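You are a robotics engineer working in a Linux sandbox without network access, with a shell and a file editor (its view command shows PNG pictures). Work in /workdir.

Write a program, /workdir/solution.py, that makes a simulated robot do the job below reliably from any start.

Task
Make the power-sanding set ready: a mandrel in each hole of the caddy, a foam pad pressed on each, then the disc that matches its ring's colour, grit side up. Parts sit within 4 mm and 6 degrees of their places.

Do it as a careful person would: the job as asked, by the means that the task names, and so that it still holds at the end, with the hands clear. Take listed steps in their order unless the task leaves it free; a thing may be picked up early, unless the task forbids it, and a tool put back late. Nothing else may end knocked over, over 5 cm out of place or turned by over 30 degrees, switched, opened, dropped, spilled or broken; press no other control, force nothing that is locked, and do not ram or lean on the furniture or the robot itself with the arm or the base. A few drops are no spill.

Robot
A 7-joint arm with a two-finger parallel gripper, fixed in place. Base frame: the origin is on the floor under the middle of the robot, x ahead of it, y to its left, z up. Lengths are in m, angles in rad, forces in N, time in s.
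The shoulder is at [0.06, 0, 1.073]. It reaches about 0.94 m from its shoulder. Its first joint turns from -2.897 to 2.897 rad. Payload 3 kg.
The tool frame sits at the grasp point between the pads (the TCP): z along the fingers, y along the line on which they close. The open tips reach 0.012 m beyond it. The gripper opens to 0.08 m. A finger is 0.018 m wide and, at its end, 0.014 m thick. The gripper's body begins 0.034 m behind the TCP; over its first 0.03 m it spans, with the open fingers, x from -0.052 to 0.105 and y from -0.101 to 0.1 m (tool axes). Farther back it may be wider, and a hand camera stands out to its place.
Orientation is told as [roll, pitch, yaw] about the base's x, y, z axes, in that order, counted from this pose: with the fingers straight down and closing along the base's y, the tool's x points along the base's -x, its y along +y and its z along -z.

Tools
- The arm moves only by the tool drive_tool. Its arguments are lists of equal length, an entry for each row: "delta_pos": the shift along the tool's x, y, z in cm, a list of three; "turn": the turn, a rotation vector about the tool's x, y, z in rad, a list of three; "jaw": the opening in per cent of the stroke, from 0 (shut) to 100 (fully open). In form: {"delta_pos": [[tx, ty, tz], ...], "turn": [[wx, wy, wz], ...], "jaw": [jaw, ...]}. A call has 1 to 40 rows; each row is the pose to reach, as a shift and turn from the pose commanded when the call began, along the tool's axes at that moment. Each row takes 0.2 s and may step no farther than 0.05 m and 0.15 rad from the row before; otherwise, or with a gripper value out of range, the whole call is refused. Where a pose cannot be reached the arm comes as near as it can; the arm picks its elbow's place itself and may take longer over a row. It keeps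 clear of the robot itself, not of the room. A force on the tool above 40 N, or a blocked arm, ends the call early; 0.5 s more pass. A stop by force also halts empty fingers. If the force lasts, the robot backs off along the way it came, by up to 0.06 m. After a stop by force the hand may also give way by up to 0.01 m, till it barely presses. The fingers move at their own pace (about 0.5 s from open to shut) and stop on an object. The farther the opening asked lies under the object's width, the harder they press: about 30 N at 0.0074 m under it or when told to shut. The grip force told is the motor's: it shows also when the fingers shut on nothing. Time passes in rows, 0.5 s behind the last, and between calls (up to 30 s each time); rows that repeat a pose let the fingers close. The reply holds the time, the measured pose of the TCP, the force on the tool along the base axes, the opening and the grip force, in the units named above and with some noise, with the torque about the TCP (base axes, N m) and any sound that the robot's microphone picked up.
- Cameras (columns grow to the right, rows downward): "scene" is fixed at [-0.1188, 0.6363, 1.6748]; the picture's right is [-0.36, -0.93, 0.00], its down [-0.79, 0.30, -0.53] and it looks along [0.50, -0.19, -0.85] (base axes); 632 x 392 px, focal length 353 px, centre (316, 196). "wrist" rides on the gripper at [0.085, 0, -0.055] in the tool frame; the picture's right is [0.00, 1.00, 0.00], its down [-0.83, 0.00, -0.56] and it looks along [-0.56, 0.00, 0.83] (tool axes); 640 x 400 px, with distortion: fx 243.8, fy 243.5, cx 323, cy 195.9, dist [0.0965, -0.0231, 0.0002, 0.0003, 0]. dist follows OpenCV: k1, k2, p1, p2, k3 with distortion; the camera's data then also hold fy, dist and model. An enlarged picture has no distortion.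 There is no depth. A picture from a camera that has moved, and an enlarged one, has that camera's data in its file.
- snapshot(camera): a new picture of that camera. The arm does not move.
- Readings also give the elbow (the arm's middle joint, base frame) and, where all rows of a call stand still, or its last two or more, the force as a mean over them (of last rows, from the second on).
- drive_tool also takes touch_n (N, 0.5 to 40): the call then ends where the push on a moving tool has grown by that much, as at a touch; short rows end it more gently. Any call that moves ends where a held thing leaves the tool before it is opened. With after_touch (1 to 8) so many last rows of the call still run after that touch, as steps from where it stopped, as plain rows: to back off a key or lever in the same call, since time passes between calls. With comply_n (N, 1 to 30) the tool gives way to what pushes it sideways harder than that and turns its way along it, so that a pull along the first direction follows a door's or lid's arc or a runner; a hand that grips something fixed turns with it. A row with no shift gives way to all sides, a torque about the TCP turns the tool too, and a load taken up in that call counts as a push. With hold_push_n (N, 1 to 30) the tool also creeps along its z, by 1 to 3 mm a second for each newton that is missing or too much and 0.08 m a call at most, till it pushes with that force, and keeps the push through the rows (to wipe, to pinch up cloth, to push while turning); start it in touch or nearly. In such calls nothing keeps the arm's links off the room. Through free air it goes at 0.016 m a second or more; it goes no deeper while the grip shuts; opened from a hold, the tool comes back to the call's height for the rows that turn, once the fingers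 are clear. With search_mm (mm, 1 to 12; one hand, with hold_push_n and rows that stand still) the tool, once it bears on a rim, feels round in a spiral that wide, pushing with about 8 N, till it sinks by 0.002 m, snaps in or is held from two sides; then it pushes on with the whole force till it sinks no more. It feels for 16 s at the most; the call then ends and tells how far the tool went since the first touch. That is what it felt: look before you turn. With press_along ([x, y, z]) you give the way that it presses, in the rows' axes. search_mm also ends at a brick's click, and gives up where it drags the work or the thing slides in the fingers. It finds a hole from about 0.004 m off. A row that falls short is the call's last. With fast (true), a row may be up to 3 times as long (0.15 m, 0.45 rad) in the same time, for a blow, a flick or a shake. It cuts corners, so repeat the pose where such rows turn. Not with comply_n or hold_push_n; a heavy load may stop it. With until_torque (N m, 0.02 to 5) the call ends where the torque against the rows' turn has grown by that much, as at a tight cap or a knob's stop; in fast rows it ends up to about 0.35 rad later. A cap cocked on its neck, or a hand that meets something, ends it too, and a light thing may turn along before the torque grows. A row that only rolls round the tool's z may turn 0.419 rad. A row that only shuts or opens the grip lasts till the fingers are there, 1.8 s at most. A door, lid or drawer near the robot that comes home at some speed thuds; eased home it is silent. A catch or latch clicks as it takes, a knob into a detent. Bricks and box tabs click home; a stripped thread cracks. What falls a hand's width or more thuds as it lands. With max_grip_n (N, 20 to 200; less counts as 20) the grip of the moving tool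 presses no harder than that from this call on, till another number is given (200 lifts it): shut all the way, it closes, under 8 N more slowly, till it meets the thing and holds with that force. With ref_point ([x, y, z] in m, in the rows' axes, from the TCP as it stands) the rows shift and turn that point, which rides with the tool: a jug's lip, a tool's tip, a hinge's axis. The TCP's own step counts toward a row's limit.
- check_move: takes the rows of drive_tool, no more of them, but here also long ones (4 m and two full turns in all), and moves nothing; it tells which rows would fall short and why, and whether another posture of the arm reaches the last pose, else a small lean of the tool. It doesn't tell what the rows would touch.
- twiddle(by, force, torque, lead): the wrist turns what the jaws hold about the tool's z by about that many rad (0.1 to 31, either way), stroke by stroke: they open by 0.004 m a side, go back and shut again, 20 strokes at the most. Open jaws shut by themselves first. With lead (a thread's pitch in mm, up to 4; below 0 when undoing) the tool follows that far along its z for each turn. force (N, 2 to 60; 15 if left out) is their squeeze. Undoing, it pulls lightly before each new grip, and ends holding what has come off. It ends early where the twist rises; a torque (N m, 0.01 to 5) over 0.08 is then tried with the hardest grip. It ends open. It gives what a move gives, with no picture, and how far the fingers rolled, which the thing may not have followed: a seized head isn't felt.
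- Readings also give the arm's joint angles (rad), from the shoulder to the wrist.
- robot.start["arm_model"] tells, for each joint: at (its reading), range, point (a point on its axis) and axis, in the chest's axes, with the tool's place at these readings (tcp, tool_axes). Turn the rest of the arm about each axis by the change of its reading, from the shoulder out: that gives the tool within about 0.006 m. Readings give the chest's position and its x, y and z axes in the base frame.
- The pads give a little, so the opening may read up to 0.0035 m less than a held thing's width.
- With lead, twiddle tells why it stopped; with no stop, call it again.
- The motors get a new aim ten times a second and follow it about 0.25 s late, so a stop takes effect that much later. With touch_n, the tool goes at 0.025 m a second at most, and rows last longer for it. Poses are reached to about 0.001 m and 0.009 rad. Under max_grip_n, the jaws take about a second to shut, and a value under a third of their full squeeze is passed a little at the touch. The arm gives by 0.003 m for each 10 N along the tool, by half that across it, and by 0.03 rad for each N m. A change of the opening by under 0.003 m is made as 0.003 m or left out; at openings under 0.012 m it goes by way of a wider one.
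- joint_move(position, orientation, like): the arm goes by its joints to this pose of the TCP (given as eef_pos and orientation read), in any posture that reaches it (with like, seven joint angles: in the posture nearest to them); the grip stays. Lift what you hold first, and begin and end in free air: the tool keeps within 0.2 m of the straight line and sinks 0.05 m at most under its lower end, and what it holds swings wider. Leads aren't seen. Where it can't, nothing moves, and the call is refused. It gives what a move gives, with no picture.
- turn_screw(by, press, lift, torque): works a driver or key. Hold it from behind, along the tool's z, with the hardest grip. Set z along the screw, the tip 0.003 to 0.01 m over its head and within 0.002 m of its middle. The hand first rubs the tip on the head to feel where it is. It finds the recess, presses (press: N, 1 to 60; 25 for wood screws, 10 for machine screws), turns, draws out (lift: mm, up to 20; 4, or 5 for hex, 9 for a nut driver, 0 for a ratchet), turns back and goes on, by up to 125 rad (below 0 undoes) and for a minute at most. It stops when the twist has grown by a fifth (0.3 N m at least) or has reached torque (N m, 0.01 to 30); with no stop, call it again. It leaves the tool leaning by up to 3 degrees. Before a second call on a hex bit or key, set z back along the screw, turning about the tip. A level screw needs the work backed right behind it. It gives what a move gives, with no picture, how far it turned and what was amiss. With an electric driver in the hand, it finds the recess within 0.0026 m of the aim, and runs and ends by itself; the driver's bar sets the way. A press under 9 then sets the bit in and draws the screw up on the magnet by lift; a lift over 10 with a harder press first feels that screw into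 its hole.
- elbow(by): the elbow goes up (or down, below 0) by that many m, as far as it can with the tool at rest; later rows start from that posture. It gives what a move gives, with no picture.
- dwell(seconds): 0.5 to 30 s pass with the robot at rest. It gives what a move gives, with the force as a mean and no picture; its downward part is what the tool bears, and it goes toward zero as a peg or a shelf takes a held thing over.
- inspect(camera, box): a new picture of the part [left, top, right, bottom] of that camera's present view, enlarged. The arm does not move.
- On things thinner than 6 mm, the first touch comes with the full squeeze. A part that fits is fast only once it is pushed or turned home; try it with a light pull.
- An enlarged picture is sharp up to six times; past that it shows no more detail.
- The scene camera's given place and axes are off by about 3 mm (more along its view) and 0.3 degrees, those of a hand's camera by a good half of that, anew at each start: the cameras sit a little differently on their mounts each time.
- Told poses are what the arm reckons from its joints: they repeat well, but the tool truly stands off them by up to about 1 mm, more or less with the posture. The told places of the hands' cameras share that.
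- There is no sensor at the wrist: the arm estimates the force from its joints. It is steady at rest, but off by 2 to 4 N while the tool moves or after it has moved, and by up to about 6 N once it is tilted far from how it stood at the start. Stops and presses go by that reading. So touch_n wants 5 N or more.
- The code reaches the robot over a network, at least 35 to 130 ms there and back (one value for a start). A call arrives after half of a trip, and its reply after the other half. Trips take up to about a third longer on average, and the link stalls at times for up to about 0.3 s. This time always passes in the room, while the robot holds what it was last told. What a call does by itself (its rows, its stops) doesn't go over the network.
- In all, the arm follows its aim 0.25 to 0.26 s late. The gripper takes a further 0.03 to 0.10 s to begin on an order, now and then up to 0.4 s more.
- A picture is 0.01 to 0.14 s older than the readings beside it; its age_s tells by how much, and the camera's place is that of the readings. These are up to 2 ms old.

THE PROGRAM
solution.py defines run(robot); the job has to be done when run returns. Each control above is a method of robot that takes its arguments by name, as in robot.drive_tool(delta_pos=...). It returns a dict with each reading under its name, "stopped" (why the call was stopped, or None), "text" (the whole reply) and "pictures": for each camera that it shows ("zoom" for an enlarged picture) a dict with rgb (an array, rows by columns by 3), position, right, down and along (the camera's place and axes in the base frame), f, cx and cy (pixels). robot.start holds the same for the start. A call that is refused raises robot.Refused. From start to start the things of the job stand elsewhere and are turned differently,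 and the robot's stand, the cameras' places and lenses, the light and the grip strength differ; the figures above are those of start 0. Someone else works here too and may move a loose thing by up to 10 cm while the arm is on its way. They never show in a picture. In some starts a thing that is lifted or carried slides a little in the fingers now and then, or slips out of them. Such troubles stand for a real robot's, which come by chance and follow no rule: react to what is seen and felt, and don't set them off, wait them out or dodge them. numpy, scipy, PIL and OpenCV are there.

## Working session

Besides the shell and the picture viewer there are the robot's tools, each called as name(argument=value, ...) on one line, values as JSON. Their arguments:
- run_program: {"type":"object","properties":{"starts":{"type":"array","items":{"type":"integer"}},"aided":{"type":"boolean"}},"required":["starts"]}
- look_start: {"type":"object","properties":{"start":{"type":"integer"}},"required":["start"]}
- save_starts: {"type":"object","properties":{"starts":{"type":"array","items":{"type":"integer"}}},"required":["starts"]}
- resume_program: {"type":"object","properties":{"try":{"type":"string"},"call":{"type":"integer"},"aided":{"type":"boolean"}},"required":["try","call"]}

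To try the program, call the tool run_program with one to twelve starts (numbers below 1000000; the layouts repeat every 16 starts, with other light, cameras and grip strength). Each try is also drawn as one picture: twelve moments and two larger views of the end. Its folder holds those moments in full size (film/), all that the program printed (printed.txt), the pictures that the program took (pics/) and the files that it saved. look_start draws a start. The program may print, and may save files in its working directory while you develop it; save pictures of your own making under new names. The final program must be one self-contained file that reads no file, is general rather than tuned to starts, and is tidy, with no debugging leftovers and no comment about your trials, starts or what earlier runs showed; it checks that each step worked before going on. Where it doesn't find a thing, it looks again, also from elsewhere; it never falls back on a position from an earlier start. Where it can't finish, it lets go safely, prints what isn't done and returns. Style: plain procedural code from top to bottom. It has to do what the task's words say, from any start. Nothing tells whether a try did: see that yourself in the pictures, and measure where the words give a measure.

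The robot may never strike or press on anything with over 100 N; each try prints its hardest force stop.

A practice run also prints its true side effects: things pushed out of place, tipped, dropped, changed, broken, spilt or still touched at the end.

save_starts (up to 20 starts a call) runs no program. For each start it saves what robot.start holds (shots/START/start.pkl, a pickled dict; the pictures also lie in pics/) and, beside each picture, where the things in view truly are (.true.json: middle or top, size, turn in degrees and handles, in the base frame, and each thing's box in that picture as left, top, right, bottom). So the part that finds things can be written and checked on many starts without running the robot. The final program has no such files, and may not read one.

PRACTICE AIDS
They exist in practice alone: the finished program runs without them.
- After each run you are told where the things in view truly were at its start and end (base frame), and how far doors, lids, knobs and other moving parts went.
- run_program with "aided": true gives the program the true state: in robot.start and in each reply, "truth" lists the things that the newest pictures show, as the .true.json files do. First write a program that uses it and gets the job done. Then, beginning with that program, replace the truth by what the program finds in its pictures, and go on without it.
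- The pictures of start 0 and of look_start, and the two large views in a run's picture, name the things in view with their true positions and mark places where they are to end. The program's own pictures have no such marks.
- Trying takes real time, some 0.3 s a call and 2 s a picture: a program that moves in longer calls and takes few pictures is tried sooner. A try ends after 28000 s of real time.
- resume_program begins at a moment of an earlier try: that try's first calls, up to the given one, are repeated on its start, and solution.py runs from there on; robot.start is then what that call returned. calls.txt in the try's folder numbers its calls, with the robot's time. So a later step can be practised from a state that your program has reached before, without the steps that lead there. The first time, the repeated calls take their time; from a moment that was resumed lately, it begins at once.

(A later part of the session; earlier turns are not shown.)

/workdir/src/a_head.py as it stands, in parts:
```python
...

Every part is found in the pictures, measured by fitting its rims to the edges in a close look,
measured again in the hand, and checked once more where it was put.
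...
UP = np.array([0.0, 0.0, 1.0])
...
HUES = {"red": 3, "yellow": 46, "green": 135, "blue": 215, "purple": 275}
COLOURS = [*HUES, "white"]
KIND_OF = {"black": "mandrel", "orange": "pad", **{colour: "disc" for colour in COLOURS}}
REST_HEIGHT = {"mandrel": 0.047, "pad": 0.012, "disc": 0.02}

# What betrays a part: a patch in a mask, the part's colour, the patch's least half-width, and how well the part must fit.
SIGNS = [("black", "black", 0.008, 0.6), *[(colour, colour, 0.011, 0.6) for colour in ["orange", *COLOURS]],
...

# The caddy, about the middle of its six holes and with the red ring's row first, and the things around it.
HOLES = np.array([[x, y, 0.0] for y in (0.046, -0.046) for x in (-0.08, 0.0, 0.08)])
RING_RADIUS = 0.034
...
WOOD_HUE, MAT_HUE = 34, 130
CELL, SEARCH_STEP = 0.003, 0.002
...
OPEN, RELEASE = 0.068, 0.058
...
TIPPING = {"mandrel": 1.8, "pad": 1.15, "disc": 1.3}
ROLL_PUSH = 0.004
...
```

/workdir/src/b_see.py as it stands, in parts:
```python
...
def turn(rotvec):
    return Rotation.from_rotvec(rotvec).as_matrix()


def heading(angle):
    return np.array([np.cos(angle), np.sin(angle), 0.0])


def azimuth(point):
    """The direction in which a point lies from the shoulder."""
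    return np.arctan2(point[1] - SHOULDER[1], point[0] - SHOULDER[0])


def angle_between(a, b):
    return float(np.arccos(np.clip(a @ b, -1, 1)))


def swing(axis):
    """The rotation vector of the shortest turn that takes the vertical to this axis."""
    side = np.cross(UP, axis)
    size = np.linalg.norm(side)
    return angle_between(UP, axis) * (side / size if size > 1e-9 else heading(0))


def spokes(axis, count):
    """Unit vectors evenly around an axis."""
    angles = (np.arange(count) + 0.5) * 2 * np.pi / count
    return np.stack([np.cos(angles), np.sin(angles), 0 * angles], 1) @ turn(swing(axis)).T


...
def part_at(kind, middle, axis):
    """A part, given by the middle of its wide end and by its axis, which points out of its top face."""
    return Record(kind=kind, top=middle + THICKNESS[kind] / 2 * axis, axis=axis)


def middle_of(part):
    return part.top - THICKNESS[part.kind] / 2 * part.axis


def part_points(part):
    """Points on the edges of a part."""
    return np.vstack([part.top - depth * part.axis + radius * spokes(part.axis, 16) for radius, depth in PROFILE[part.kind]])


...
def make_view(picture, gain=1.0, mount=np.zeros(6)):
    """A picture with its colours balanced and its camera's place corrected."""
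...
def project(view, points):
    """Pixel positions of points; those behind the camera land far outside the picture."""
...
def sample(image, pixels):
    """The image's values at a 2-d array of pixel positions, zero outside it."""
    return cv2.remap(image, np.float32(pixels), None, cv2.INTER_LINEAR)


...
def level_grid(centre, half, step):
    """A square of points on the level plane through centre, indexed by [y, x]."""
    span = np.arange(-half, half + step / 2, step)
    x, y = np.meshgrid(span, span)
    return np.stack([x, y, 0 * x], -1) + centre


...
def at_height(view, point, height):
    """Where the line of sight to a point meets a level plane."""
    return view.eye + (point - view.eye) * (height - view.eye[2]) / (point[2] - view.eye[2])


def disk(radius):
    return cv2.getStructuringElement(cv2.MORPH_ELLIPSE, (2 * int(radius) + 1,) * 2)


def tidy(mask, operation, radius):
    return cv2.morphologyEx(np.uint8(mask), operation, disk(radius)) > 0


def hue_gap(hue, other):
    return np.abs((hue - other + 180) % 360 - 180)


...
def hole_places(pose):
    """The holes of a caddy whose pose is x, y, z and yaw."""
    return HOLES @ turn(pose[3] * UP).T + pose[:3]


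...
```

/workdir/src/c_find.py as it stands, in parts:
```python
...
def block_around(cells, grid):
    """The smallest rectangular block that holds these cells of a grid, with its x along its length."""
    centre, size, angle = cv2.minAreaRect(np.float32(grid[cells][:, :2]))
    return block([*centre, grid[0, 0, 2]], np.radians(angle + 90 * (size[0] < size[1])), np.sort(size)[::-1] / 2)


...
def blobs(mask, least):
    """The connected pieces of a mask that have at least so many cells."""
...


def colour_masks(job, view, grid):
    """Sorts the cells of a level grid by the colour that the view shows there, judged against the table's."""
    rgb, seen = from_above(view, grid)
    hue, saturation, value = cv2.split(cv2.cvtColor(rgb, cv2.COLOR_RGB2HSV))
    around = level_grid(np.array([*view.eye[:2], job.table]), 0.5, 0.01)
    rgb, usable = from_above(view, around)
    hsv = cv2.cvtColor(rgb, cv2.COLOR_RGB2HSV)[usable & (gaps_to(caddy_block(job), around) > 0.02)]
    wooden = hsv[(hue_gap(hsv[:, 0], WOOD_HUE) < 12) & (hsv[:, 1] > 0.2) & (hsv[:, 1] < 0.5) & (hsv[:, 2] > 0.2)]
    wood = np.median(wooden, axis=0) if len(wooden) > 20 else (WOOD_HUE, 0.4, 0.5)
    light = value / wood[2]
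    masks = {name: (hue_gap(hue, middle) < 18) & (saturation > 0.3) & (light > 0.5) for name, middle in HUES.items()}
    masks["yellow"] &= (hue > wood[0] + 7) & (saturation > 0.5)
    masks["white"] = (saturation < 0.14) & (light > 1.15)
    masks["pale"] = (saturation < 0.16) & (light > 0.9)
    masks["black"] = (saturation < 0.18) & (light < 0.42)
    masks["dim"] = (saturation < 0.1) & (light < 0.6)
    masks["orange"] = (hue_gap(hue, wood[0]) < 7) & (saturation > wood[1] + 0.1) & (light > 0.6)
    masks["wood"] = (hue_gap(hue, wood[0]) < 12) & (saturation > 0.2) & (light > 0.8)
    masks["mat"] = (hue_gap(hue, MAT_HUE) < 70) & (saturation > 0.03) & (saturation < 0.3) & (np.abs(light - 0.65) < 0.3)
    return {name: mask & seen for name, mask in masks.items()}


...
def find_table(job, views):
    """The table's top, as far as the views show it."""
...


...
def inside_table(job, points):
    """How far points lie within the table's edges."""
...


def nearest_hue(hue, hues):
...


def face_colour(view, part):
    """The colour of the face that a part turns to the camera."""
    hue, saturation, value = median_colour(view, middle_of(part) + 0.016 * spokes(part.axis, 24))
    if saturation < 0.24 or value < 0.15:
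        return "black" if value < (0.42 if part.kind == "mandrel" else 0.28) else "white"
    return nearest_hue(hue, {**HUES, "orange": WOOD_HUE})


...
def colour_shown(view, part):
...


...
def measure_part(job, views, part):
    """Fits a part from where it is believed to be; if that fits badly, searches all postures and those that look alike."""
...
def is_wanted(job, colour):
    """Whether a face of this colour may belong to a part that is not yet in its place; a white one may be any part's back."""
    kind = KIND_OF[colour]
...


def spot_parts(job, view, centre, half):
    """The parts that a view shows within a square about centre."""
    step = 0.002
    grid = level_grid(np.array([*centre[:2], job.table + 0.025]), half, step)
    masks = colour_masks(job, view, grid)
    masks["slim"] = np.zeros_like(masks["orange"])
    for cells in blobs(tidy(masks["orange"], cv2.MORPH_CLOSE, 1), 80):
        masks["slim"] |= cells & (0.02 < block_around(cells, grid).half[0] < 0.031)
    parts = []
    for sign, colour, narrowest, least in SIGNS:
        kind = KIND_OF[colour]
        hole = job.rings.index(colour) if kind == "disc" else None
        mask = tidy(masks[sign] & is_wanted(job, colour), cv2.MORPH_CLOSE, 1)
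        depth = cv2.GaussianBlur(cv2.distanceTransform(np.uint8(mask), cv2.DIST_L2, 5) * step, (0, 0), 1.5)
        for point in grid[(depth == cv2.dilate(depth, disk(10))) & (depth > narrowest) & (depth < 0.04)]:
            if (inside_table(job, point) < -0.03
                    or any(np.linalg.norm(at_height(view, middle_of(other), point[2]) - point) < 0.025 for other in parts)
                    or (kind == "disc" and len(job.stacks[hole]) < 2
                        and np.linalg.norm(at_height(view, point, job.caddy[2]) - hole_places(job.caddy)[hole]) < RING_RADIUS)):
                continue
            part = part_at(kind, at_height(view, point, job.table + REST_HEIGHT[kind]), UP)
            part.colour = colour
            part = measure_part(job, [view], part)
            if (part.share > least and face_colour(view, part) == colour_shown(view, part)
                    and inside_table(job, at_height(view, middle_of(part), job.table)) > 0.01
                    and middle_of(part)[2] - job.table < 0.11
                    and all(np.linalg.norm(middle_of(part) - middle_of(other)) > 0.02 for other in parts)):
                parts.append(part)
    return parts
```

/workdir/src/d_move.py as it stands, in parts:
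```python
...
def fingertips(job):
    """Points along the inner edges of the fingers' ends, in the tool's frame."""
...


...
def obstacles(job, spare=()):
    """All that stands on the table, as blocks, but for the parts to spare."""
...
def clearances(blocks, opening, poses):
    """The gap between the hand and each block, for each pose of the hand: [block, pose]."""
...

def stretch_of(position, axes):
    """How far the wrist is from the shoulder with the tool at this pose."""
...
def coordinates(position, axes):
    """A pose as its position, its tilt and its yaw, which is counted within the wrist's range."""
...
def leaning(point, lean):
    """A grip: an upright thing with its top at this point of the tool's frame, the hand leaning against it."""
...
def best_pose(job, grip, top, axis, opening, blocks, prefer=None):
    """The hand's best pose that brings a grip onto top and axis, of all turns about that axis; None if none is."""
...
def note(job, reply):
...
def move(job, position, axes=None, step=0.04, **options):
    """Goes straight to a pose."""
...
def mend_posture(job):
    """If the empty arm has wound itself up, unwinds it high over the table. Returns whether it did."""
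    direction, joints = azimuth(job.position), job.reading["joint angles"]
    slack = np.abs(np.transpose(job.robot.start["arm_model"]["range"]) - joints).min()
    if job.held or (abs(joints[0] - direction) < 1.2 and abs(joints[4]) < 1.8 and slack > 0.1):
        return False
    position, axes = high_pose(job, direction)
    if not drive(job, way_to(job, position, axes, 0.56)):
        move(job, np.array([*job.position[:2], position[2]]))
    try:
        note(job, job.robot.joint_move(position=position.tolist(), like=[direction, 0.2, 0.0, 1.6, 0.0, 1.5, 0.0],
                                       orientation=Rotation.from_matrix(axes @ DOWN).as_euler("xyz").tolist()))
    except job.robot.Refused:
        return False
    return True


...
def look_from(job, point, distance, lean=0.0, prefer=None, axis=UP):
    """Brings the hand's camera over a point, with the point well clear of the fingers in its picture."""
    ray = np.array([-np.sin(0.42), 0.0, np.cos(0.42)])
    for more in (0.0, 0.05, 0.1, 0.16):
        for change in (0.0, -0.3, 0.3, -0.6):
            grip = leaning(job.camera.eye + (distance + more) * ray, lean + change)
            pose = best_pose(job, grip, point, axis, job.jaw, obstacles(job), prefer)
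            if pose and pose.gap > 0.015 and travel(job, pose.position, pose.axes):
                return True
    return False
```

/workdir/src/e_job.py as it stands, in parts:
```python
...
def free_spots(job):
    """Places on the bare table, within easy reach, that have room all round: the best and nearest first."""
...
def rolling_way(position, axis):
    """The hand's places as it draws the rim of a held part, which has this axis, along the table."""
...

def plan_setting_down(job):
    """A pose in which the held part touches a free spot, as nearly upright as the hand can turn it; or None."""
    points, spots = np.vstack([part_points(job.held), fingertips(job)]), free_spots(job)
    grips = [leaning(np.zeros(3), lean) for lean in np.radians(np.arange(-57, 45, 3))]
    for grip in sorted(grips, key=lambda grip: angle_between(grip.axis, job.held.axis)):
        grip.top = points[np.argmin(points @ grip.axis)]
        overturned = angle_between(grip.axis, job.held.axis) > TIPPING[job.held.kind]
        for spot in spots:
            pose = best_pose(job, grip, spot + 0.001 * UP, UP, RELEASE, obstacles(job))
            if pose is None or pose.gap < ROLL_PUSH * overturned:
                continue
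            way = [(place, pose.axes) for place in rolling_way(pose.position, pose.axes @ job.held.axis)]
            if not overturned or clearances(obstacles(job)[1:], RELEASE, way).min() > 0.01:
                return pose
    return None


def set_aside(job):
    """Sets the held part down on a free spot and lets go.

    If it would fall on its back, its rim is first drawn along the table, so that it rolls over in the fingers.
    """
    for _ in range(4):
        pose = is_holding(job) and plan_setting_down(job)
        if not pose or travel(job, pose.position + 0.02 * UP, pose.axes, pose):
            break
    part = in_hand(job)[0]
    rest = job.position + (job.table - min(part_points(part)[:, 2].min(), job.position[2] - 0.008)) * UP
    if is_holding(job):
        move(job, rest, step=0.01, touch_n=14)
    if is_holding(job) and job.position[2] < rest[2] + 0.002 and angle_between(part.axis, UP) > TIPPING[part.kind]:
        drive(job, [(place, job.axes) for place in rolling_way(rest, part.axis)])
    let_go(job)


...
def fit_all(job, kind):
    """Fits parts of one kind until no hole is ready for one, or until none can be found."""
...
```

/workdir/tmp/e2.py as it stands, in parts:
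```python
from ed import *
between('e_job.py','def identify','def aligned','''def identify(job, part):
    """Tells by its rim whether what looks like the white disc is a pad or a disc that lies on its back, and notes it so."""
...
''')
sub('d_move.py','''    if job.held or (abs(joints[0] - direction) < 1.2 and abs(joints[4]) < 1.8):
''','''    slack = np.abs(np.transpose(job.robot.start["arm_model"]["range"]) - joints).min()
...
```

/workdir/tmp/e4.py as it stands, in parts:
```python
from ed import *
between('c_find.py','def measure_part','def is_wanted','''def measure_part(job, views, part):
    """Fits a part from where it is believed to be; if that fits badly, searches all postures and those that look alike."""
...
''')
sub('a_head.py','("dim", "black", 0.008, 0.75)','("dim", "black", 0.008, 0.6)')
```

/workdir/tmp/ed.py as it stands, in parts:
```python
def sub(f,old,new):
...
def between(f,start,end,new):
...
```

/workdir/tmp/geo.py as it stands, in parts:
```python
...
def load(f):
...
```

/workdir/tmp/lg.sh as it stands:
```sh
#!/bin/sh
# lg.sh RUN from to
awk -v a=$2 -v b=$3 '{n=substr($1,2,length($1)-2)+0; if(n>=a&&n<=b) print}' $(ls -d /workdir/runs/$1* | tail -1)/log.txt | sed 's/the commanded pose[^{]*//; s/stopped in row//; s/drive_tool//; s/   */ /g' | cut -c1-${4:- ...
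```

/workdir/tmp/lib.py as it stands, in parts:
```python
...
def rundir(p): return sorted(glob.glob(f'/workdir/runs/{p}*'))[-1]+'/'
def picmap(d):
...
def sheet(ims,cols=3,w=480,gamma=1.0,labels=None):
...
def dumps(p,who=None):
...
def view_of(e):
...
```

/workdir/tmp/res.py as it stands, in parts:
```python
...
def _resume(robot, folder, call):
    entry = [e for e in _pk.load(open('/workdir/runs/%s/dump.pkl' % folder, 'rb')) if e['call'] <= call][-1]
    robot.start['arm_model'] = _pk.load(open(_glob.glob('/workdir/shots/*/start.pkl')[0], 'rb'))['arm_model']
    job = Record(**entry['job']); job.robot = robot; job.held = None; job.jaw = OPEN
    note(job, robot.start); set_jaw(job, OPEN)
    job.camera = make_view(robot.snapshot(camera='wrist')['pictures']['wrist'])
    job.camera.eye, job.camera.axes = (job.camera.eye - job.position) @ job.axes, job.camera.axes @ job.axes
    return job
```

```bash
cd /workdir/tmp && cat > t25.py <<'EOF'
from lib import *
from multiprocessing import Pool
cv2.setNumThreads(1)
def one(d):
    E=[e for e in dumps(os.path.basename(d)) if e['dir']==d+'/']
    k=[i for i,e in enumerate(E) if e['who']=='fit_one'][0]
    job=E[k]['job']; T=np.array([t['centre'] for e in E[:k+60] for t in e['truth'] if t['name']=='sanding mandrel'])
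    if not hasattr(job,'tabletop'): job.tabletop=find_table(job,[view_of(e) for e in E[k-5:k]])
    job.loose=[]; R=[];F=[]
    def green(v,p):
        r,g,b=np.median(sample(v.rgb,project(v,middle_of(p)+np.linspace(.006,.02,4)[:,None,None]*spokes(p.axis,24))).reshape(-1,3),axis=0); return (g-(r+b)/2)/g*100,(g-b)/g*100
    for e in E[k-5:k]:
        v=view_of(e)
        for p in spot_parts(job,v,v.eye,.4):
            if p.kind=='mandrel': (R if np.linalg.norm((T-p.top+.0235*p.axis)[:,:2],axis=1).min()<.03 else F).append((*green(v,p),p.share))
    R=np.array(R)
    return '%s real g %s..%s b %s..%s | phantoms %s'%(d[-9:],*np.round([R[:,0].min(),R[:,0].max(),R[:,1].min(),R[:,1].max()],1),' '.join('%.0f/%.0f(%.2f)'%f for f in F))
D=[d for p in sys.argv[1:] for d in sorted(glob.glob('/workdir/runs/%s*'%p))]
for r in Pool(os.cpu_count()).map(one,D): print(r)
EOF
python3 t25.py 035 034
```

```text
_start208 real g -2.2..-1.6 b -1.1..0.9 | phantoms 5/4(0.65) 5/7(0.66)
_start209 real g -2.9..-0.9 b -2.4..2.2 | phantoms -2/0(0.81) -1/1(0.94) -2/-0(0.88) 5/8(0.62) 4/5(0.64)
_start210 real g -1.9..-0.6 b -2.1..0.4 | phantoms -1/-0(0.97) 6/4(0.61) -2/-2(0.86) 6/5(0.61)
_start211 real g -3.4..-1.9 b -1.7..1.0 | phantoms -3/-1(0.74) -3/-1(0.91) 4/5(0.63)
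_start212 real g -2.7..-1.6 b -3.2..0.2 | phantoms -2/-2(0.81) -3/-3(0.92) -2/-3(0.90)
_start213 real g -2.1..0.4 b -1.1..4.6 | phantoms -1/1(0.97) -1/1(0.95) -2/1(0.92)
_start214 real g -2.8..-1.9 b -3.6..-1.9 | phantoms -2/-2(0.86) 5/3(0.68) -3/-3(0.85) -2/-2(0.88) 4/5(0.63) 5/4(0.62)
_start215 real g nan..nan b nan..nan | phantoms -1/0(0.86) 5/3(0.69) -1/0(0.88) -1/-0(0.85) 8/7(0.61) 5/5(0.66) 6/6(0.63)
_start216 real g -3.1..-1.5 b -2.9..2.0 | phantoms -2/-1(0.90) -3/-2(0.84) 5/2(0.61)
_start217 real g -3.4..-1.6 b -4.6..0.0 | phantoms -2/-3(0.89) -3/-4(0.83)
_start218 real g -2.7..-1.1 b -2.7..0.6 | phantoms -2/-2(0.87) -3/-3(0.91) -2/-2(0.92)
_start219 real g -2.9..-1.5 b -3.2..0.3 | phantoms -2/-1(0.80) 4/5(0.62)
34_start1 real g -3.0..-0.5 b -3.6..3.7 | phantoms -2/-2(0.75) -2/-2(0.93) -2/-2(0.89) 5/3(0.60) 5/5(0.64) 5/5(0.62)
34_start2 real g -4.4..-1.8 b -4.8..0.9 | phantoms 5/3(0.62) 5/5(0.61) 5/5(0.61)
34_start3 real g -3.1..-1.0 b -0.9..1.5 | phantoms 
34_start5 real g -3.0..-1.4 b -3.3..0.9 | phantoms -3/-3(0.87) -2/-2(0.99) -2/-2(0.92)
34_start6 real g -3.4..-2.4 b -4.1..-2.8 | phantoms -3/-3(0.85) 4/2(0.72) -3/-4(0.88) 4/3(0.63) 4/4(0.60) 4/3(0.63)
34_start9 real g -2.7..-1.4 b -1.7..3.2 | phantoms 5/4(0.67)/workdir/tmp/t25.py:11: RuntimeWarning: invalid value encountered in scalar divide
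  r,g,b=np.median(sample(v.rgb,project(v,middle_of(p)+np.linspace(.006,.02,4)[:,None,None]*spokes(p.axis,24))).reshape(-1,3),axis=0); return (g-(r+b)/2)/g*100,(g-b)/g*100
```

```bash
cd /workdir/tmp && cat > e5.py <<'EOF'
from ed import *
sub('c_find.py','''    if saturation < 0.24 or value < 0.15:
        return "black" if value < (0.42 if part.kind == "mandrel" else 0.28) else "white"
    return nearest_hue(hue, {**HUES, "orange": WOOD_HUE})
''','''    if saturation >= 0.24 and value >= 0.15:
        return nearest_hue(hue, {**HUES, "orange": WOOD_HUE})
    if value > (0.42 if part.kind == "mandrel" else 0.28):
        return "white"
    return "mat" if hue_gap(hue, MAT_HUE) < 55 and saturation > 0.03 else "black"
''')
EOF
python3 e5.py; python3 t12.py 035 034 042 | cut -c1-250; cat > x2.py <<'EOF'
def _run(robot):
    job = _resume(robot, '043_start213', 213)
    fit_all(job, 'mandrel')
EOF
cd ..; ./build.sh dev "tmp/res.py tmp/x2.py"
```

```text
035_start208 n=18 t=12 max [ 7. 11.] med [3. 2.] MISSED sanding mandrel [0.397, 0.824, 0.763] 0
035_start209 n=16 t=18 max [13. 22.] med [3. 2.] 
035_start210 n=16 t=15 max [10. 17.] med [5. 3.] 
035_start211 n=16 t=19 max [11. 12.] med [3. 2.] 
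035_start212 n=16 t=11 max [ 9. 17.] med [6. 3.] 
035_start213 n=16 t=18 max [11. 14.] med [4. 3.] 
035_start214 n=16 t=15 max [11.  5.] med [3. 2.] 
035_start215 n=16 t=18 max [17. 32.] med [4. 3.] F black [323 784 771] t43 s0.88 e210 in92
035_start216 n=16 t=14 max [ 9. 16.] med [4. 3.] 
035_start217 n=16 t=12 max [16. 34.] med [5. 3.] 
035_start218 n=16 t=19 max [ 8. 11.] med [2. 3.] F black [232 720 775] t35 s0.83 e22 in5; MISSED sanding mandrel [0.229, 0.713, 0.772] 0
035_start219 n=16 t=34 max [13. 47.] med [2. 1.] F black [279 861 777] t33 s0.80 e197 in107
s/034_start1 n=16 t=30 max [14. 34.] med [4. 3.] 
s/034_start2 n=17 t=18 max [16. 20.] med [4. 3.] 
s/034_start3 n=18 t=20 max [10. 12.] med [4. 3.] 
s/034_start5 n=16 t=18 max [8. 6.] med [5. 2.] F black [238 576 811] t3 s0.75 e21 in21; MISSED sanding mandrel [0.239, 0.577, 0.772] 0
s/034_start6 n=16 t=18 max [9. 5.] med [4. 2.] F black [159 860 777] t51 s0.89 e22 in40; MISSED sanding mandrel [0.16, 0.854, 0.763] 0
s/034_start9 n=17 t=19 max [17. 34.] med [5. 3.] MISSED sanding mandrel [0.228, 0.682, 0.757] 67
042_start209 n=16 t=22 max [12. 22.] med [4. 3.] 
042_start212 n=16 t=14 max [13. 27.] med [6. 4.] 
042_start215 n=16 t=22 max [ 7. 18.] med [4. 2.] 
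1735 solution.py
```

resume_program(try="043_start213", call=212, aided=true)

```text
start 213: the program ran to its end; ended at 372 s after 87 calls; force stops 0; side effects: none; picture: runs/045_start213/film.png
truly, at the start (base frame, m): mandrel caddy middle [0.394, 0.279, 0.758], turned -149.0 degrees; sanding mandrel middle [0.091, 0.592, 0.763], turned 165.0 degrees; foam pad middle [0.498, 0.053, 0.755], turned 70.0 degrees; abrasive disc middle [0.739, 0.199, 0.76], turned -47.0 degrees; sanding mandrel middle [0.092, 0.474, 0.772], turned 119.0 degrees; foam pad middle [0.594, -0.019, 0.755], turned 36.0 degrees; abrasive disc middle [0.627, 0.208, 0.76], turned -47.0 degrees; sanding mandrel middle [0.169, 0.667, 0.763], turned -49.0 degrees; foam pad middle [0.651, -0.075, 0.751], turned -109.0 degrees; abrasive disc middle [0.794, 0.139, 0.76], turned -47.0 degrees; sanding mandrel middle [0.275, 0.478, 0.772], turned -49.0 degrees; foam pad middle [0.572, 0.156, 0.755], turned -47.0 degrees; abrasive disc middle [0.739, 0.087, 0.76], turned -47.0 degrees; sanding mandrel middle [0.239, 0.577, 0.772], turned -105.0 degrees; foam pad middle [0.627, 0.096, 0.755], turned -47.0 degrees; abrasive disc middle [0.683, 0.148, 0.76], turned -47.0 degrees
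truly, at the end (base frame, m): mandrel caddy middle [0.394, 0.279, 0.758], turned -149.0 degrees; sanding mandrel middle [0.422, 0.234, 0.776], turned 98.0 degrees; foam pad middle [0.498, 0.053, 0.755], turned 70.0 degrees; abrasive disc middle [0.739, 0.199, 0.76], turned -47.0 degrees; sanding mandrel middle [0.374, 0.312, 0.776], turned 83.0 degrees; foam pad middle [0.594, -0.019, 0.755], turned 36.0 degrees; abrasive disc middle [0.627, 0.208, 0.76], turned -47.0 degrees; sanding mandrel middle [0.306, 0.27, 0.776], turned -79.0 degrees; foam pad middle [0.651, -0.075, 0.751], turned -109.0 degrees; abrasive disc middle [0.794, 0.139, 0.76], turned -47.0 degrees; foam pad middle [0.572, 0.156, 0.755], turned -47.0 degrees; abrasive disc middle [0.739, 0.087, 0.76], turned -47.0 degrees; sanding mandrel middle [0.355, 0.191, 0.776], turned 30.0 degrees; foam pad middle [0.627, 0.096, 0.755], turned -47.0 degrees; abrasive disc middle [0.683, 0.148, 0.76], turned -47.0 degrees; sanding mandrel middle [0.491, 0.275, 0.776], turned -79.0 degrees
```

```bash
cd /workdir; cut -c1-170 runs/045_start213/log.txt | head -60
```

```text
[17] follow_caddy   True share 0.86 moved 0.7
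[17] survey loose [3, 6, 6] stacks [1, 1, 0, 1, 1, 1] trays 5
[21] remeasure   False black 1 views share 0.90 at [456.8, 339.4, 798.6] tilt 38.0 ERR [11.2, -0.4, 4.1] truetilt 0
[25] remeasure   True black 1 views share 0.76 at [269.3, 524.6, 761.7] tilt 144.7 ERR [0.5, -0.5, -2.1] truetilt 145
[25] plan_grasp mandrel black at [269.3, 524.6, 761.7] tilt 144.7 -> lean 120 yaw 150 gap 1.4 stretch 0.433 cost 17.04
[29] remeasure   True black 2 views share 0.72 at [269.4, 524.6, 761.5] tilt 144.6 ERR [0.6, -0.4, -2.3] truetilt 145
[31] remeasure   True black 3 views share 0.77 at [269.4, 524.5, 761.8] tilt 144.2 ERR [0.7, -0.5, -2.2] truetilt 145
[34] reach_for   True share 0.92 q [1.6, 0.6, -0.5, 2.2, -0.9, -0.0, -1.7]
[38] measure_held   True share 0.87 top [-3.6, -0.0, 12.3] axis [-49.7, 0.5] w 35.7 f 15 ERR [0.2, -1.0, -1.7] truetilt 144
[38] seat FAILED holding True at [268.3, 524.0, 795.0]
[43] set_aside at [112.2, 642.8, 823.2]
[53] look_round loose [2, 6, 6]
[57] remeasure   True black 1 views share 0.93 at [117.7, 647.5, 765.3] tilt 59.4 ERR [0.7, -0.2, -0.7] truetilt 60
[57] plan_grasp mandrel black at [117.7, 647.5, 765.3] tilt 59.4 -> lean 33 yaw 148 gap 11.0 stretch 0.516 cost 1.44
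[60] remeasure   True black 2 views share 0.89 at [117.6, 647.3, 765.3] tilt 59.3 ERR [0.6, -0.4, -0.7] truetilt 60
[62] remeasure   True black 3 views share 0.89 at [117.8, 647.5, 765.3] tilt 59.3 ERR [0.7, -0.2, -0.7] truetilt 60
[65] reach_for   True share 0.87 q [1.7, 0.8, -0.3, 2.0, -0.7, 0.0, -1.8]
[70] measure_held   True MULTI share 0.81 top [-2.6, 0.8, -1.4] axis [-31.1, 0.1] w 36.0 f 14 ERR [0.8, -1.2, -0.7] truetilt 60
[74] follow_caddy   True share 1.00 moved 0.6
[75] measure_seat   hole 2 [0.3, -0.1, -0.0]
[76] measure_held   True share 0.91 top [-2.6, -0.0, -1.1] axis [-30.9, 0.3] w 36.0 f 14 ERR [0.1, -1.1, -0.6] truetilt 0
[78] measure_held   True share 0.92 top [-2.7, -0.2, -1.1] axis [-31.0, 0.0] w 36.0 f 16 ERR [-0.0, -0.0, -1.1] truetilt 0
[84]   STOP drive_tool stopped in row 6: the force on the tool changed by as much as was asked; the commanded pose now lies on the ro {} [0.3554, 0.1909, 0.796] 0.0361
[84] lower_mandrel   True off [-0.2, 0.6, 0.5]
[87] is_seated BIAS mandrel -0.10 0.18 -0.19 aim 0.29 -0.01 -0.03 lean -33
[87] is_seated   True hole 2 share 0.88 off [0.1, -0.2, -0.2] tilt 0.3 ERR [-1.2, -0.3, -1.8] truetilt 0
[87] stacks [1, 1, 1, 1, 1, 1]
[87] end: clock 372.0 cpu 36
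[87] RESULT 1?? 1?? 2?? 1?? 1?? 0?? worst 1.8 mm 0 deg
```

```bash
cd /workdir; tmp/lg.sh 043_start212 700 720 200; echo; tmp/lg.sh 043_start209 985 1003 200; echo;  tmp/lg.sh 043_start209 518 526 200; echo; tmp/lg.sh 043_start215 946 975 200; cd tmp; python3 - <<'EOF'
from lib import *
ims=[];labs=[]
for run,calls in (('043_start209',(525,575)),('043_start215',(960,963,966,969,1053,1078))):
    M=picmap(rundir(run))
    for c in calls:
        n=max(k for k in M if k<=c); ims.append(load(M[n])['rgb']); labs.append(n)
sheet(ims,4,400,.7,labs)
EOF
```

```text
[700] reach_for True share 0.95 q [0.8, 1.1, -0.5, 1.5, 0.5, 0.3, 0.2]
[704] measure_held True share 0.98 top [4.4, -0.3, 9.4] axis [-25.0, 0.6] w 50.5 f 20 
[712] set_aside at [133.1, 604.2, 769.3]
[713] check_move 13 row 1, 2, 3, 4, 5, 6, (row 1: the arm would meet the robot's body; short by 0.028 m and 0.0 rad; another posture of the arm reaches 
[714] check_move 13 row 1, 2, 3, 4, 5, 6, (row 1: the arm would meet the robot's body; short by 0.028 m and 0.0 rad; another posture of the arm reaches 
[715] check_move 17 row 1, 2, 3, 4, 5, 6, (row 1: the arm would meet the robot's body; short by 0.028 m and 0.0 rad; another posture of the arm reaches 
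[718] JOINT_MOVE [2.066, 0.927, -0.393, 1.864, 1.588, -0.237, -2.979]
[718] STOP joint_move the force on the tool passed its limit at 40 N (the readings are from after the stop); {} [0.1439, 0.6263, 0.7751] 0.0683

[985] remeasure True blue 3 views share 0.93 at [811.5, -3.6, 739.7] tilt 179.7 ERR [-0.5, 0.4, 0.2] truetilt 180
[988] reach_for True share 0.95 q [0.2, 1.0, -0.3, 1.4, 0.9, 0.7, -1.4]
[992] measure_held True share 0.97 top [5.8, 0.2, 13.6] axis [17.7, 0.5] w 50.4 f 24 ERR [0.0, 0.1, -0.7] truetilt 179
[992] seat FAILED holding True at [813.1, -3.1, 775.5]
[999] set_aside at [18.8, 675.0, 855.0]
[1002] JOINT_MOVE [1.532, 0.145, 0.108, 1.696, -0.016, 1.52, 0.01]

[518] is_seated True hole 3 share 0.91 off [1.2, 0.5, 0.3] tilt 1.4 ERR [0.4, -0.4, -0.1] truetilt 0
[522] remeasure True white 1 views share 1.00 at [707.4, -113.9, 745.0] tilt 1.0 
[525] remeasure True white 1 views share 1.00 at [707.3, -113.7, 746.0] tilt 0.9 
[525] identify disc white at [707.3, -113.7, 746.0] tilt 0.9 

[947] measure_held True share 0.98 top [5.8, -0.5, 13.6] axis [17.5, 0.3] w 50.5 f 21 
[947] seat FAILED holding True at [69.0, 714.2, 774.6]
[954] set_aside at [0.4, 698.9, 813.7]
[957] JOINT_MOVE [1.59, 0.147, 0.072, 1.696, -0.01, 1.52, 0.007]
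[967] look_round loose [1, 0, 1]
[973] remeasure True white 1 views share 0.92 at [748.9, -22.0, 744.4] tilt 0.4 ERR [-0.0, -0.0, -0.1] truetilt 180
```

View /workdir/tmp/a.png

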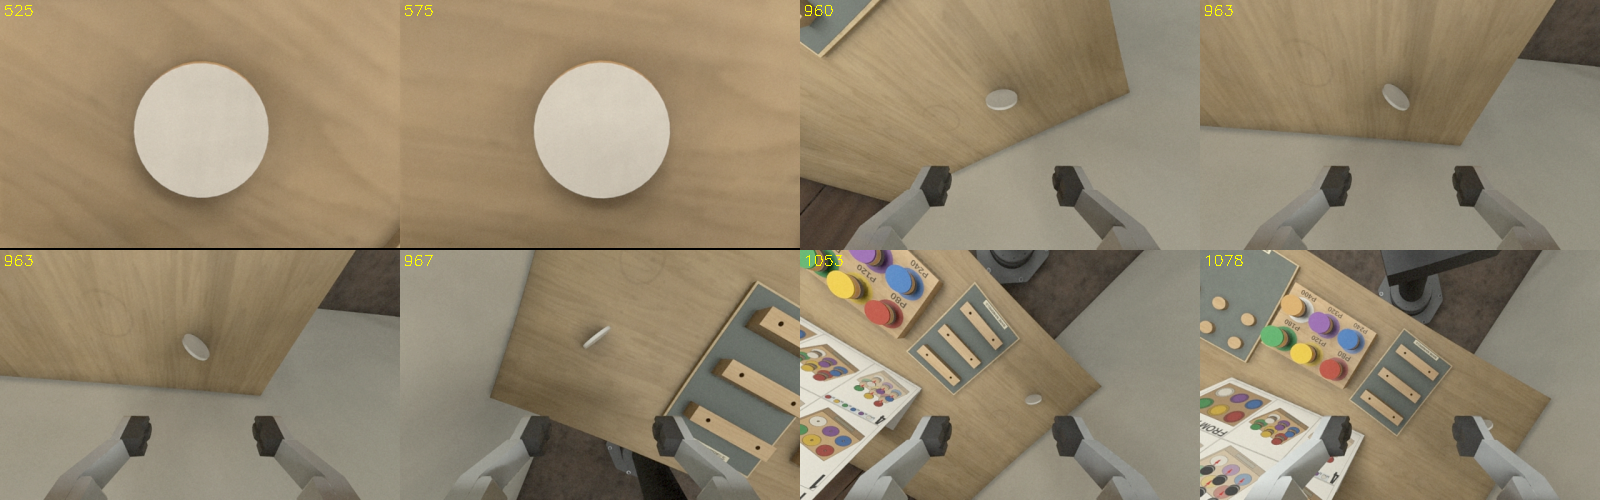

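```bash
cd /workdir/tmp; cat > t26.py <<'EOF'
from lib import *
import pickle
s=pickle.load(open(glob.glob('/workdir/shots/*/start.pkl')[0],'rb'))
def cam(j):
    k=Record(); note(k,s); c=make_view(s['pictures']['wrist']); c.eye,c.axes=(c.eye-k.position)@k.axes,c.axes@k.axes; j.camera=c
for run in ('043_start209','043_start212','043_start215','043_start213'):
  L=open(rundir(run)+'log.txt').read().split('\n'); ends=[(int(l[1:l.index(']')]),l) for l in L if 'set_aside' in l]
  E=list(dumps(run,['measure_held','fit_one']))
  for n,l in ends:
    e=[e for e in E if e['call']<n][-1]; j=e['job']
    if not j.held or 'FLIPPED' in ''.join(x for x in L if x.startswith(tuple('[%d]'%k for k in range(n,n+12)))): continue
    t=time.time(); p=plan_setting_down(j)
    print(run[-3:],l,'cost %.2f lean %.0f out %.2f stretch %.2f yaw %.0f'%(p.cost,np.degrees(np.arcsin(p.axes[2,0])),p.axes[:,2]@heading(azimuth(p.position)),stretch_of(p.position,p.axes),np.degrees(coordinates(p.position,p.axes)[6]-azimuth(p.position))),'JM' if any('JOINT' in x for x in L if x.startswith(tuple('[%d]'%k for k in range(n,n+8)))) else '', '%.1fs'%(time.time()-t))
e=[e for e in dumps('043_start209') if e['call']==522][0]; j=e['job']; cam(j); pt=np.array([.7074,-.1139,.7425])
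ray=np.array([-np.sin(.42),0,np.cos(.42)])
for lean in (.4,.1,.7,-.2):
    g=leaning(j.camera.eye+.14*ray,lean); p=best_pose(j,g,pt,UP,j.jaw,obstacles(j)); print(lean,p and (p.gap,p.cost,p.position))
print([(np.round(middle_of(p),3),p.colour,round(p.share,2)) for p in j.loose], vars(j.tabletop))
EOF
python3 t26.py
```

```text
209 [468] set_aside at [106.5, 699.4, 816.2] cost 1.13 lean 54 out 0.62 stretch 0.58 yaw 140  0.3s
209 [841] set_aside at [810.4, 23.2, 813.8] cost 0.09 lean 36 out 0.01 stretch 0.68 yaw 91  2.1s
209 [920] set_aside at [35.6, 623.2, 813.0] cost 1.14 lean 51 out 0.55 stretch 0.52 yaw 135  0.6s
209 [999] set_aside at [18.8, 675.0, 855.0] cost 1.97 lean 51 out 0.77 stretch 0.55 yaw 187 JM 0.7s
209 [1053] set_aside at [95.4, 711.8, 813.7] cost 1.15 lean 51 out 0.57 stretch 0.52 yaw 137  0.6s
212 [490] set_aside at [158.7, 651.8, 819.5] cost 1.28 lean 51 out 0.63 stretch 0.51 yaw 144 JM 0.8s
212 [540] set_aside at [131.0, 625.1, 812.9] cost 1.83 lean 54 out 0.65 stretch 0.51 yaw 143  0.3s
212 [637] set_aside at [125.4, 616.0, 815.3] cost 1.60 lean 54 out 0.65 stretch 0.50 yaw 143 JM 0.3s
212 [997] set_aside at [199.6, 723.2, 813.2] cost 0.37 lean 48 out -0.00 stretch 0.67 yaw -90  0.9s
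212 [1071] set_aside at [132.6, 626.8, 812.8] cost 1.33 lean 51 out 0.62 stretch 0.51 yaw 143  0.5s
215 [492] set_aside at [73.2, 713.5, 815.5] cost 0.85 lean 54 out 0.60 stretch 0.59 yaw 138  0.5s
215 [568] set_aside at [763.8, -21.8, 816.4] cost 0.55 lean 54 out 0.32 stretch 0.58 yaw 113  0.5s
215 [877] set_aside at [-30.0, 640.3, 811.6] cost 0.75 lean 51 out 0.50 stretch 0.53 yaw 130  0.7s
215 [954] set_aside at [0.4, 698.9, 813.7] cost 0.80 lean 51 out 0.55 stretch 0.57 yaw 135 JM 0.5s
215 [995] set_aside at [764.4, -24.6, 813.3] cost 0.90 lean 51 out 0.52 stretch 0.59 yaw 132  0.7s
213 [800] set_aside at [48.3, 640.0, 812.4] cost 0.43 lean 51 out -0.52 stretch 0.67 yaw -48  0.6s
213 [838] set_aside at [772.5, -65.4, 812.6] cost 0.40 lean 45 out 0.43 stretch 0.60 yaw 128  1.4s
0.4 (np.float64(0.014578302163896995), np.float64(0.05254636464423095), array([ 0.71, -0.12,  0.82]))
0.1 (np.float64(0.014800038953966421), np.float64(0.05363749606490521), array([ 0.72, -0.1 ,  0.82]))
0.7 (np.float64(0.014385849616183277), np.float64(0.1227253553490133), array([ 0.69, -0.13,  0.82]))
-0.2 (np.float64(0.028623303762977725), np.float64(0.0064649674283327255), array([ 0.72, -0.07,  0.81]))
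[(array([0.72, 0.21, 0.76]), 'red', np.float64(0.93)), (array([0.61, 0.22, 0.76]), 'yellow', np.float64(1.0)), (array([0.78, 0.16, 0.76]), 'green', np.float64(0.8)), (array([0.72, 0.1 , 0.76]), 'blue', np.float64(0.88)), (array([0.67, 0.16, 0.76]), 'purple', np.float64(0.89)), (array([0.66, 0.27, 0.76]), 'white', np.float64(0.95)), (array([ 0.71, -0.11,  0.74]), 'white', np.float64(1.0)), (array([0.52, 0.08, 0.76]), 'orange', np.float64(0.97))] {'centre': array([0.57, 0.46, 0.74]), 'yaw': np.float64(2.3519751109192777), 'half': array([0.67, 0.4 ]), 'radius': 0.0, 'slope': 0.0}
```

```bash
cd /workdir/tmp && cat > e6.py <<'EOF'
from ed import *
between('a_head.py','# What betrays','\n# The caddy','''# What betrays a part: a patch in a mask, the part's colour and the patch's least half-width. Slim ones stand on edge.
SLIM = 0.002
SIGNS = [("black", "black", 0.008), *[(colour, colour, 0.011) for colour in ["orange", *COLOURS]], ("dim", "black", 0.008),
         *[(colour, colour, SLIM) for colour in ["orange", *HUES]], ("dull", "white", SLIM)]
''')
sub('c_find.py','''    masks["black"] =''','''    masks["dull"] = (saturation < 0.7 * wood[1]) & (light > 0.7)
    masks["black"] =''')
between('c_find.py','def spot_parts',None,'''def patches(mask, grid, narrowest):
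    """The middles of a mask's patches that may be parts. A slim patch must also be as long as a part is wide."""
    mask, step = tidy(mask, cv2.MORPH_CLOSE, 1), grid[0, 1, 0] - grid[0, 0, 0]
    if narrowest == SLIM:
        blocks = [block_around(cells, grid) for cells in blobs(mask, 50)]
        return [patch.centre for patch in blocks if 0.02 < patch.half[0] < 0.032]
    depth = cv2.GaussianBlur(cv2.distanceTransform(np.uint8(mask), cv2.DIST_L2, 5) * np.float32(step), (0, 0), 1.5)
    return grid[(depth == cv2.dilate(depth, disk(10))) & (depth > narrowest) & (depth < 0.04)]


def spot_parts(job, view, centre, half):
    """The parts that a view shows within a square about centre."""
    grid = level_grid(np.array([*centre[:2], job.table + 0.025]), half, SEARCH_STEP)
    masks = colour_masks(job, view, grid)
    parts = []
    for sign, colour, narrowest in SIGNS:
        kind = KIND_OF[colour]
        hole = job.rings.index(colour) if kind == "disc" else None
        for point in patches(masks[sign] & is_wanted(job, colour), grid, narrowest):
            if (inside_table(job, point) < -0.03
                    or any(np.linalg.norm(at_height(view, middle_of(other), point[2]) - point) < 0.025 for other in parts)
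                    or (kind == "disc" and len(job.stacks[hole]) < 2
                        and np.linalg.norm(at_height(view, point, job.caddy[2]) - hole_places(job.caddy)[hole]) < RING_RADIUS)):
                continue
            part = part_at(kind, at_height(view, point, job.table + REST_HEIGHT[kind]), UP)
            part.colour = colour
            part = measure_part(job, [view], part)
            if (part.share > (0.75 if narrowest == SLIM else 0.6) and face_colour(view, part) == colour_shown(view, part)
                    and inside_table(job, at_height(view, middle_of(part), job.table)) > 0.01
                    and middle_of(part)[2] - job.table < 0.11
                    and all(np.linalg.norm(middle_of(part) - middle_of(other)) > 0.02 for other in parts)):
                parts.append(part)
    return parts
''')
sub('d_move.py','pose.gap > 0.015','pose.gap > 0.008')
sub('d_move.py','''        move(job, np.array([*job.position[:2], position[2]]))
''','''        move(job, job.position + 0.03 * UP, turn(-swing(-job.axes[:, 2])) @ job.axes)
        move(job, np.array([*job.position[:2], position[2]]))
''')
between('e_job.py','def plan_setting_down','def set_aside','''def plan_setting_down(job):
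    """An easy pose in which the held part touches a free spot, as nearly upright as the hand can turn it; or None."""
    points, spots = np.vstack([part_points(job.held), fingertips(job)]), free_spots(job)
    grips = [leaning(np.zeros(3), lean) for lean in np.radians(np.arange(-57, 45, 3))]
    best = None
    for grip in sorted(grips, key=lambda grip: angle_between(grip.axis, job.held.axis)):
        grip.top, tilt = points[np.argmin(points @ grip.axis)], angle_between(grip.axis, job.held.axis)
        overturned = tilt > TIPPING[job.held.kind]
        for spot in spots:
            if best and best.cost < 4 * tilt + 0.3:
                return best
            pose = best_pose(job, grip, spot + 0.001 * UP, UP, RELEASE, obstacles(job))
            if pose is None or pose.gap < ROLL_PUSH * overturned:
                continue
            pose.cost = pose.cost ** 2 + 4 * tilt
            way = [(place, pose.axes) for place in rolling_way(pose.position, pose.axes @ job.held.axis)]
            if (best is None or pose.cost < best.cost) and (not overturned or clearances(obstacles(job)[1:], RELEASE, way).min() > 0.01):
                best = pose
    return best


''')
EOF
python3 e6.py; python3 t26.py 2>&1 | head -17; python3 t21.py | cut -c1-70; python3 t22.py 043_start215 "[0.0,.70,.766]" 958 1090 white | cut -c1-200;  python3 t12.py 035 034 042 | cut -c1-250
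```

```text
209 [468] set_aside at [106.5, 699.4, 816.2] cost 7.75 lean 54 out -0.54 stretch 0.69 yaw -48  0.5s
209 [841] set_aside at [810.4, 23.2, 813.8] cost 8.81 lean 36 out 0.01 stretch 0.68 yaw 91  2.1s
209 [920] set_aside at [35.6, 623.2, 813.0] cost 7.87 lean 51 out -0.52 stretch 0.68 yaw -48  0.7s
209 [999] set_aside at [18.8, 675.0, 855.0] cost 8.38 lean 48 out -0.37 stretch 0.70 yaw -60 JM 1.0s
209 [1053] set_aside at [95.4, 711.8, 813.7] cost 8.17 lean 48 out 0.01 stretch 0.65 yaw -90  0.8s
212 [490] set_aside at [158.7, 651.8, 819.5] cost 8.67 lean 48 out -0.01 stretch 0.68 yaw -90 JM 1.1s
212 [540] set_aside at [131.0, 625.1, 812.9] cost 6.13 lean 48 out -0.08 stretch 0.66 yaw -84  0.9s
212 [637] set_aside at [125.4, 616.0, 815.3] cost 8.05 lean 48 out -0.07 stretch 0.65 yaw -84 JM 0.8s
212 [997] set_aside at [199.6, 723.2, 813.2] cost 8.10 lean 48 out -0.00 stretch 0.67 yaw -90  0.8s
212 [1071] set_aside at [132.6, 626.8, 812.8] cost 8.17 lean 48 out 0.02 stretch 0.64 yaw -92  0.9s
215 [492] set_aside at [73.2, 713.5, 815.5] cost 7.85 lean 54 out -0.34 stretch 0.69 yaw -65  0.5s
215 [568] set_aside at [763.8, -21.8, 816.4] cost 7.83 lean 54 out 0.37 stretch 0.60 yaw 117  0.4s
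215 [877] set_aside at [-30.0, 640.3, 811.6] cost 7.86 lean 51 out 0.27 stretch 0.50 yaw 110  0.7s
215 [954] set_aside at [0.4, 698.9, 813.7] cost 7.98 lean 51 out -0.23 stretch 0.67 yaw -73 JM 0.6s
215 [995] set_aside at [764.4, -24.6, 813.3] cost 8.56 lean 51 out 0.52 stretch 0.59 yaw 132  1.3s
213 [800] set_aside at [48.3, 640.0, 812.4] cost 7.94 lean 51 out -0.52 stretch 0.67 yaw -48  0.6s
213 [838] set_aside at [772.5, -65.4, 812.6] cost 8.88 lean 45 out 0.43 stretch 0.60 yaw 128  1.2s
212 289 dist 0.25 depth 8.8 [('orange', np.float64(0.93), 57)] direct 
212 292 dist 0.25 depth 4.5 [('orange', np.float64(0.86), 91)] direct 
212 295 dist 0.25 depth 4.1 [('orange', np.float64(0.81), 99)] direct 
212 300 dist 0.25 depth 9.1 [('orange', np.float64(0.93), 92)] direct 
212 304 dist 0.25 depth 4.1 [('orange', np.float64(0.8), 74)] direct 0
212 307 dist 0.25 depth 4.3 [('orange', np.float64(0.76), 86)] direct 
212 473 dist 0.50 depth 5.4 [] direct 0.72 tilt 83 err 3 orange
212 476 dist 0.50 depth 15.8 [('orange', np.float64(0.89), 90)] direct
212 479 dist 0.47 depth 5.0 [('orange', np.float64(0.85), 94)] direct 
212 482 dist 0.48 depth 2.8 [] direct 0.54 tilt 69 err 8 orange
209 297 dist 0.25 depth 10.4 [('orange', np.float64(0.96), 88)] direct
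209 300 dist 0.25 depth 10.7 [('orange', np.float64(0.96), 88)] direct
209 303 dist 0.25 depth 4.7 [('orange', np.float64(0.95), 90)] direct 
209 307 dist 0.25 depth 4.8 [('orange', np.float64(0.87), 84)] direct 
209 311 dist 0.25 depth 4.5 [('orange', np.float64(0.89), 91)] direct 
209 314 dist 0.25 depth 4.0 [('orange', np.float64(0.94), 88)] direct 
209 457 dist 0.49 depth 13.1 [('orange', np.float64(0.91), 92)] direct
209 463 dist 0.49 depth 23.9 [] direct 0.87 tilt 93 err 8 orange
960 look_round dist 0.25 depth [2. 0.] [('white', 0.98, 91)] direct 0.98 raw 0.98 tilt 90 err [-1. 12. -1.] white [35.18  0.13  0.48]
963 look_round dist 0.25 depth [4. 0.] [('white', 0.96, 89)] direct 0.96 raw 0.96 tilt 89 err [-2. 12. -1.] white [35.    0.13  0.41]
967 look_round dist 0.25 depth [2. 0.] [] direct 0.75 raw 0.74 tilt 91 err [-5. 12. -1.] white [42.13  0.04  0.61]
1050 overview dist 0.54 depth [6. 0.] [('white', 0.93, 88)] direct 0.98 raw 0.93 tilt 88 err [-3. 12. -1.] white [35.73  0.14  0.48]
1053 overview dist 0.50 depth [4. 0.] [('white', 0.97, 90)] direct 0.97 raw 0.97 tilt 90 err [-1. 11.  3.] white [34.46  0.15  0.44]
1075 overview dist 0.50 depth [3. 0.] [('white', 0.97, 90)] direct 0.97 raw 0.96 tilt 89 err [-2. 12.  1.] white [37.94  0.13  0.44]
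035_start208 n=18 t=14 max [ 7. 11.] med [3. 2.] F orange [408 422 820] t68 s0.87 e151 in21; F orange [349 512 764] t76 s0.90 e241 in-9; MISSED sanding mandrel [0.397, 0.824, 0.763] 0
035_start209 n=16 t=20 max [13. 22.] med [3. 2.] 
035_start210 n=16 t=19 max [10. 17.] med [5. 3.] F orange [804   3 750] t11 s0.92 e93 in9; F white [430 641 764] t109 s0.80 e481 in-9; F orange [512 261 764] t111 s0.93 e96 in-12; F orange [643 392 765] t69 s0.93 e196 in-12
035_start211 n=16 t=23 max [11. 12.] med [3. 2.] F orange [419 356 765] t70 s0.86 e133 in-11; F orange [431 347 800] t114 s0.92 e126 in5
035_start212 n=16 t=15 max [ 9. 17.] med [6. 3.] 
035_start213 n=16 t=19 max [11. 14.] med [4. 3.] 
035_start214 n=16 t=16 max [11.  5.] med [3. 2.] F white [502 560 770] t104 s1.00 e203 in54
035_start215 n=16 t=22 max [17. 32.] med [4. 3.] F black [323 784 771] t43 s0.88 e210 in92
035_start216 n=16 t=17 max [ 9. 16.] med [4. 3.] F white [582  31 772] t85 s0.76 e202 in-2
035_start217 n=16 t=13 max [16. 34.] med [5. 3.] 
035_start218 n=16 t=22 max [ 8. 11.] med [2. 3.] F black [232 720 775] t35 s0.83 e22 in5; MISSED sanding mandrel [0.229, 0.713, 0.772] 0
035_start219 n=16 t=35 max [13. 47.] med [2. 1.] F black [279 861 777] t33 s0.80 e197 in107
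s/034_start1 n=16 t=31 max [14. 34.] med [4. 3.] 
s/034_start2 n=17 t=20 max [16. 20.] med [4. 3.] F orange [805   5 749] t11 s0.92 e95 in11; F orange [511 262 764] t111 s0.93 e97 in-13; F orange [642 394 764] t69 s0.92 e198 in-13
s/034_start3 n=18 t=22 max [10. 12.] med [4. 3.] F orange [414 353 764] t107 s0.75 e134 in-11
s/034_start5 n=16 t=19 max [8. 6.] med [5. 2.] F black [238 576 811] t3 s0.75 e21 in21; MISSED sanding mandrel [0.239, 0.577, 0.772] 0
s/034_start6 n=16 t=18 max [9. 5.] med [4. 2.] F black [159 860 777] t51 s0.89 e22 in40; MISSED sanding mandrel [0.16, 0.854, 0.763] 0
s/034_start9 n=17 t=20 max [17. 34.] med [5. 3.] F white [733 343 757] t3 s0.97 e77 in5; F white [654 498 773] t127 s1.00 e212 in61; MISSED sanding mandrel [0.228, 0.682, 0.757] 67
042_start209 n=16 t=21 max [12. 22.] med [4. 3.] 
042_start212 n=16 t=15 max [13. 27.] med [6. 4.] 
042_start215 n=16 t=23 max [ 7. 18.] med [4. 2.] 
```

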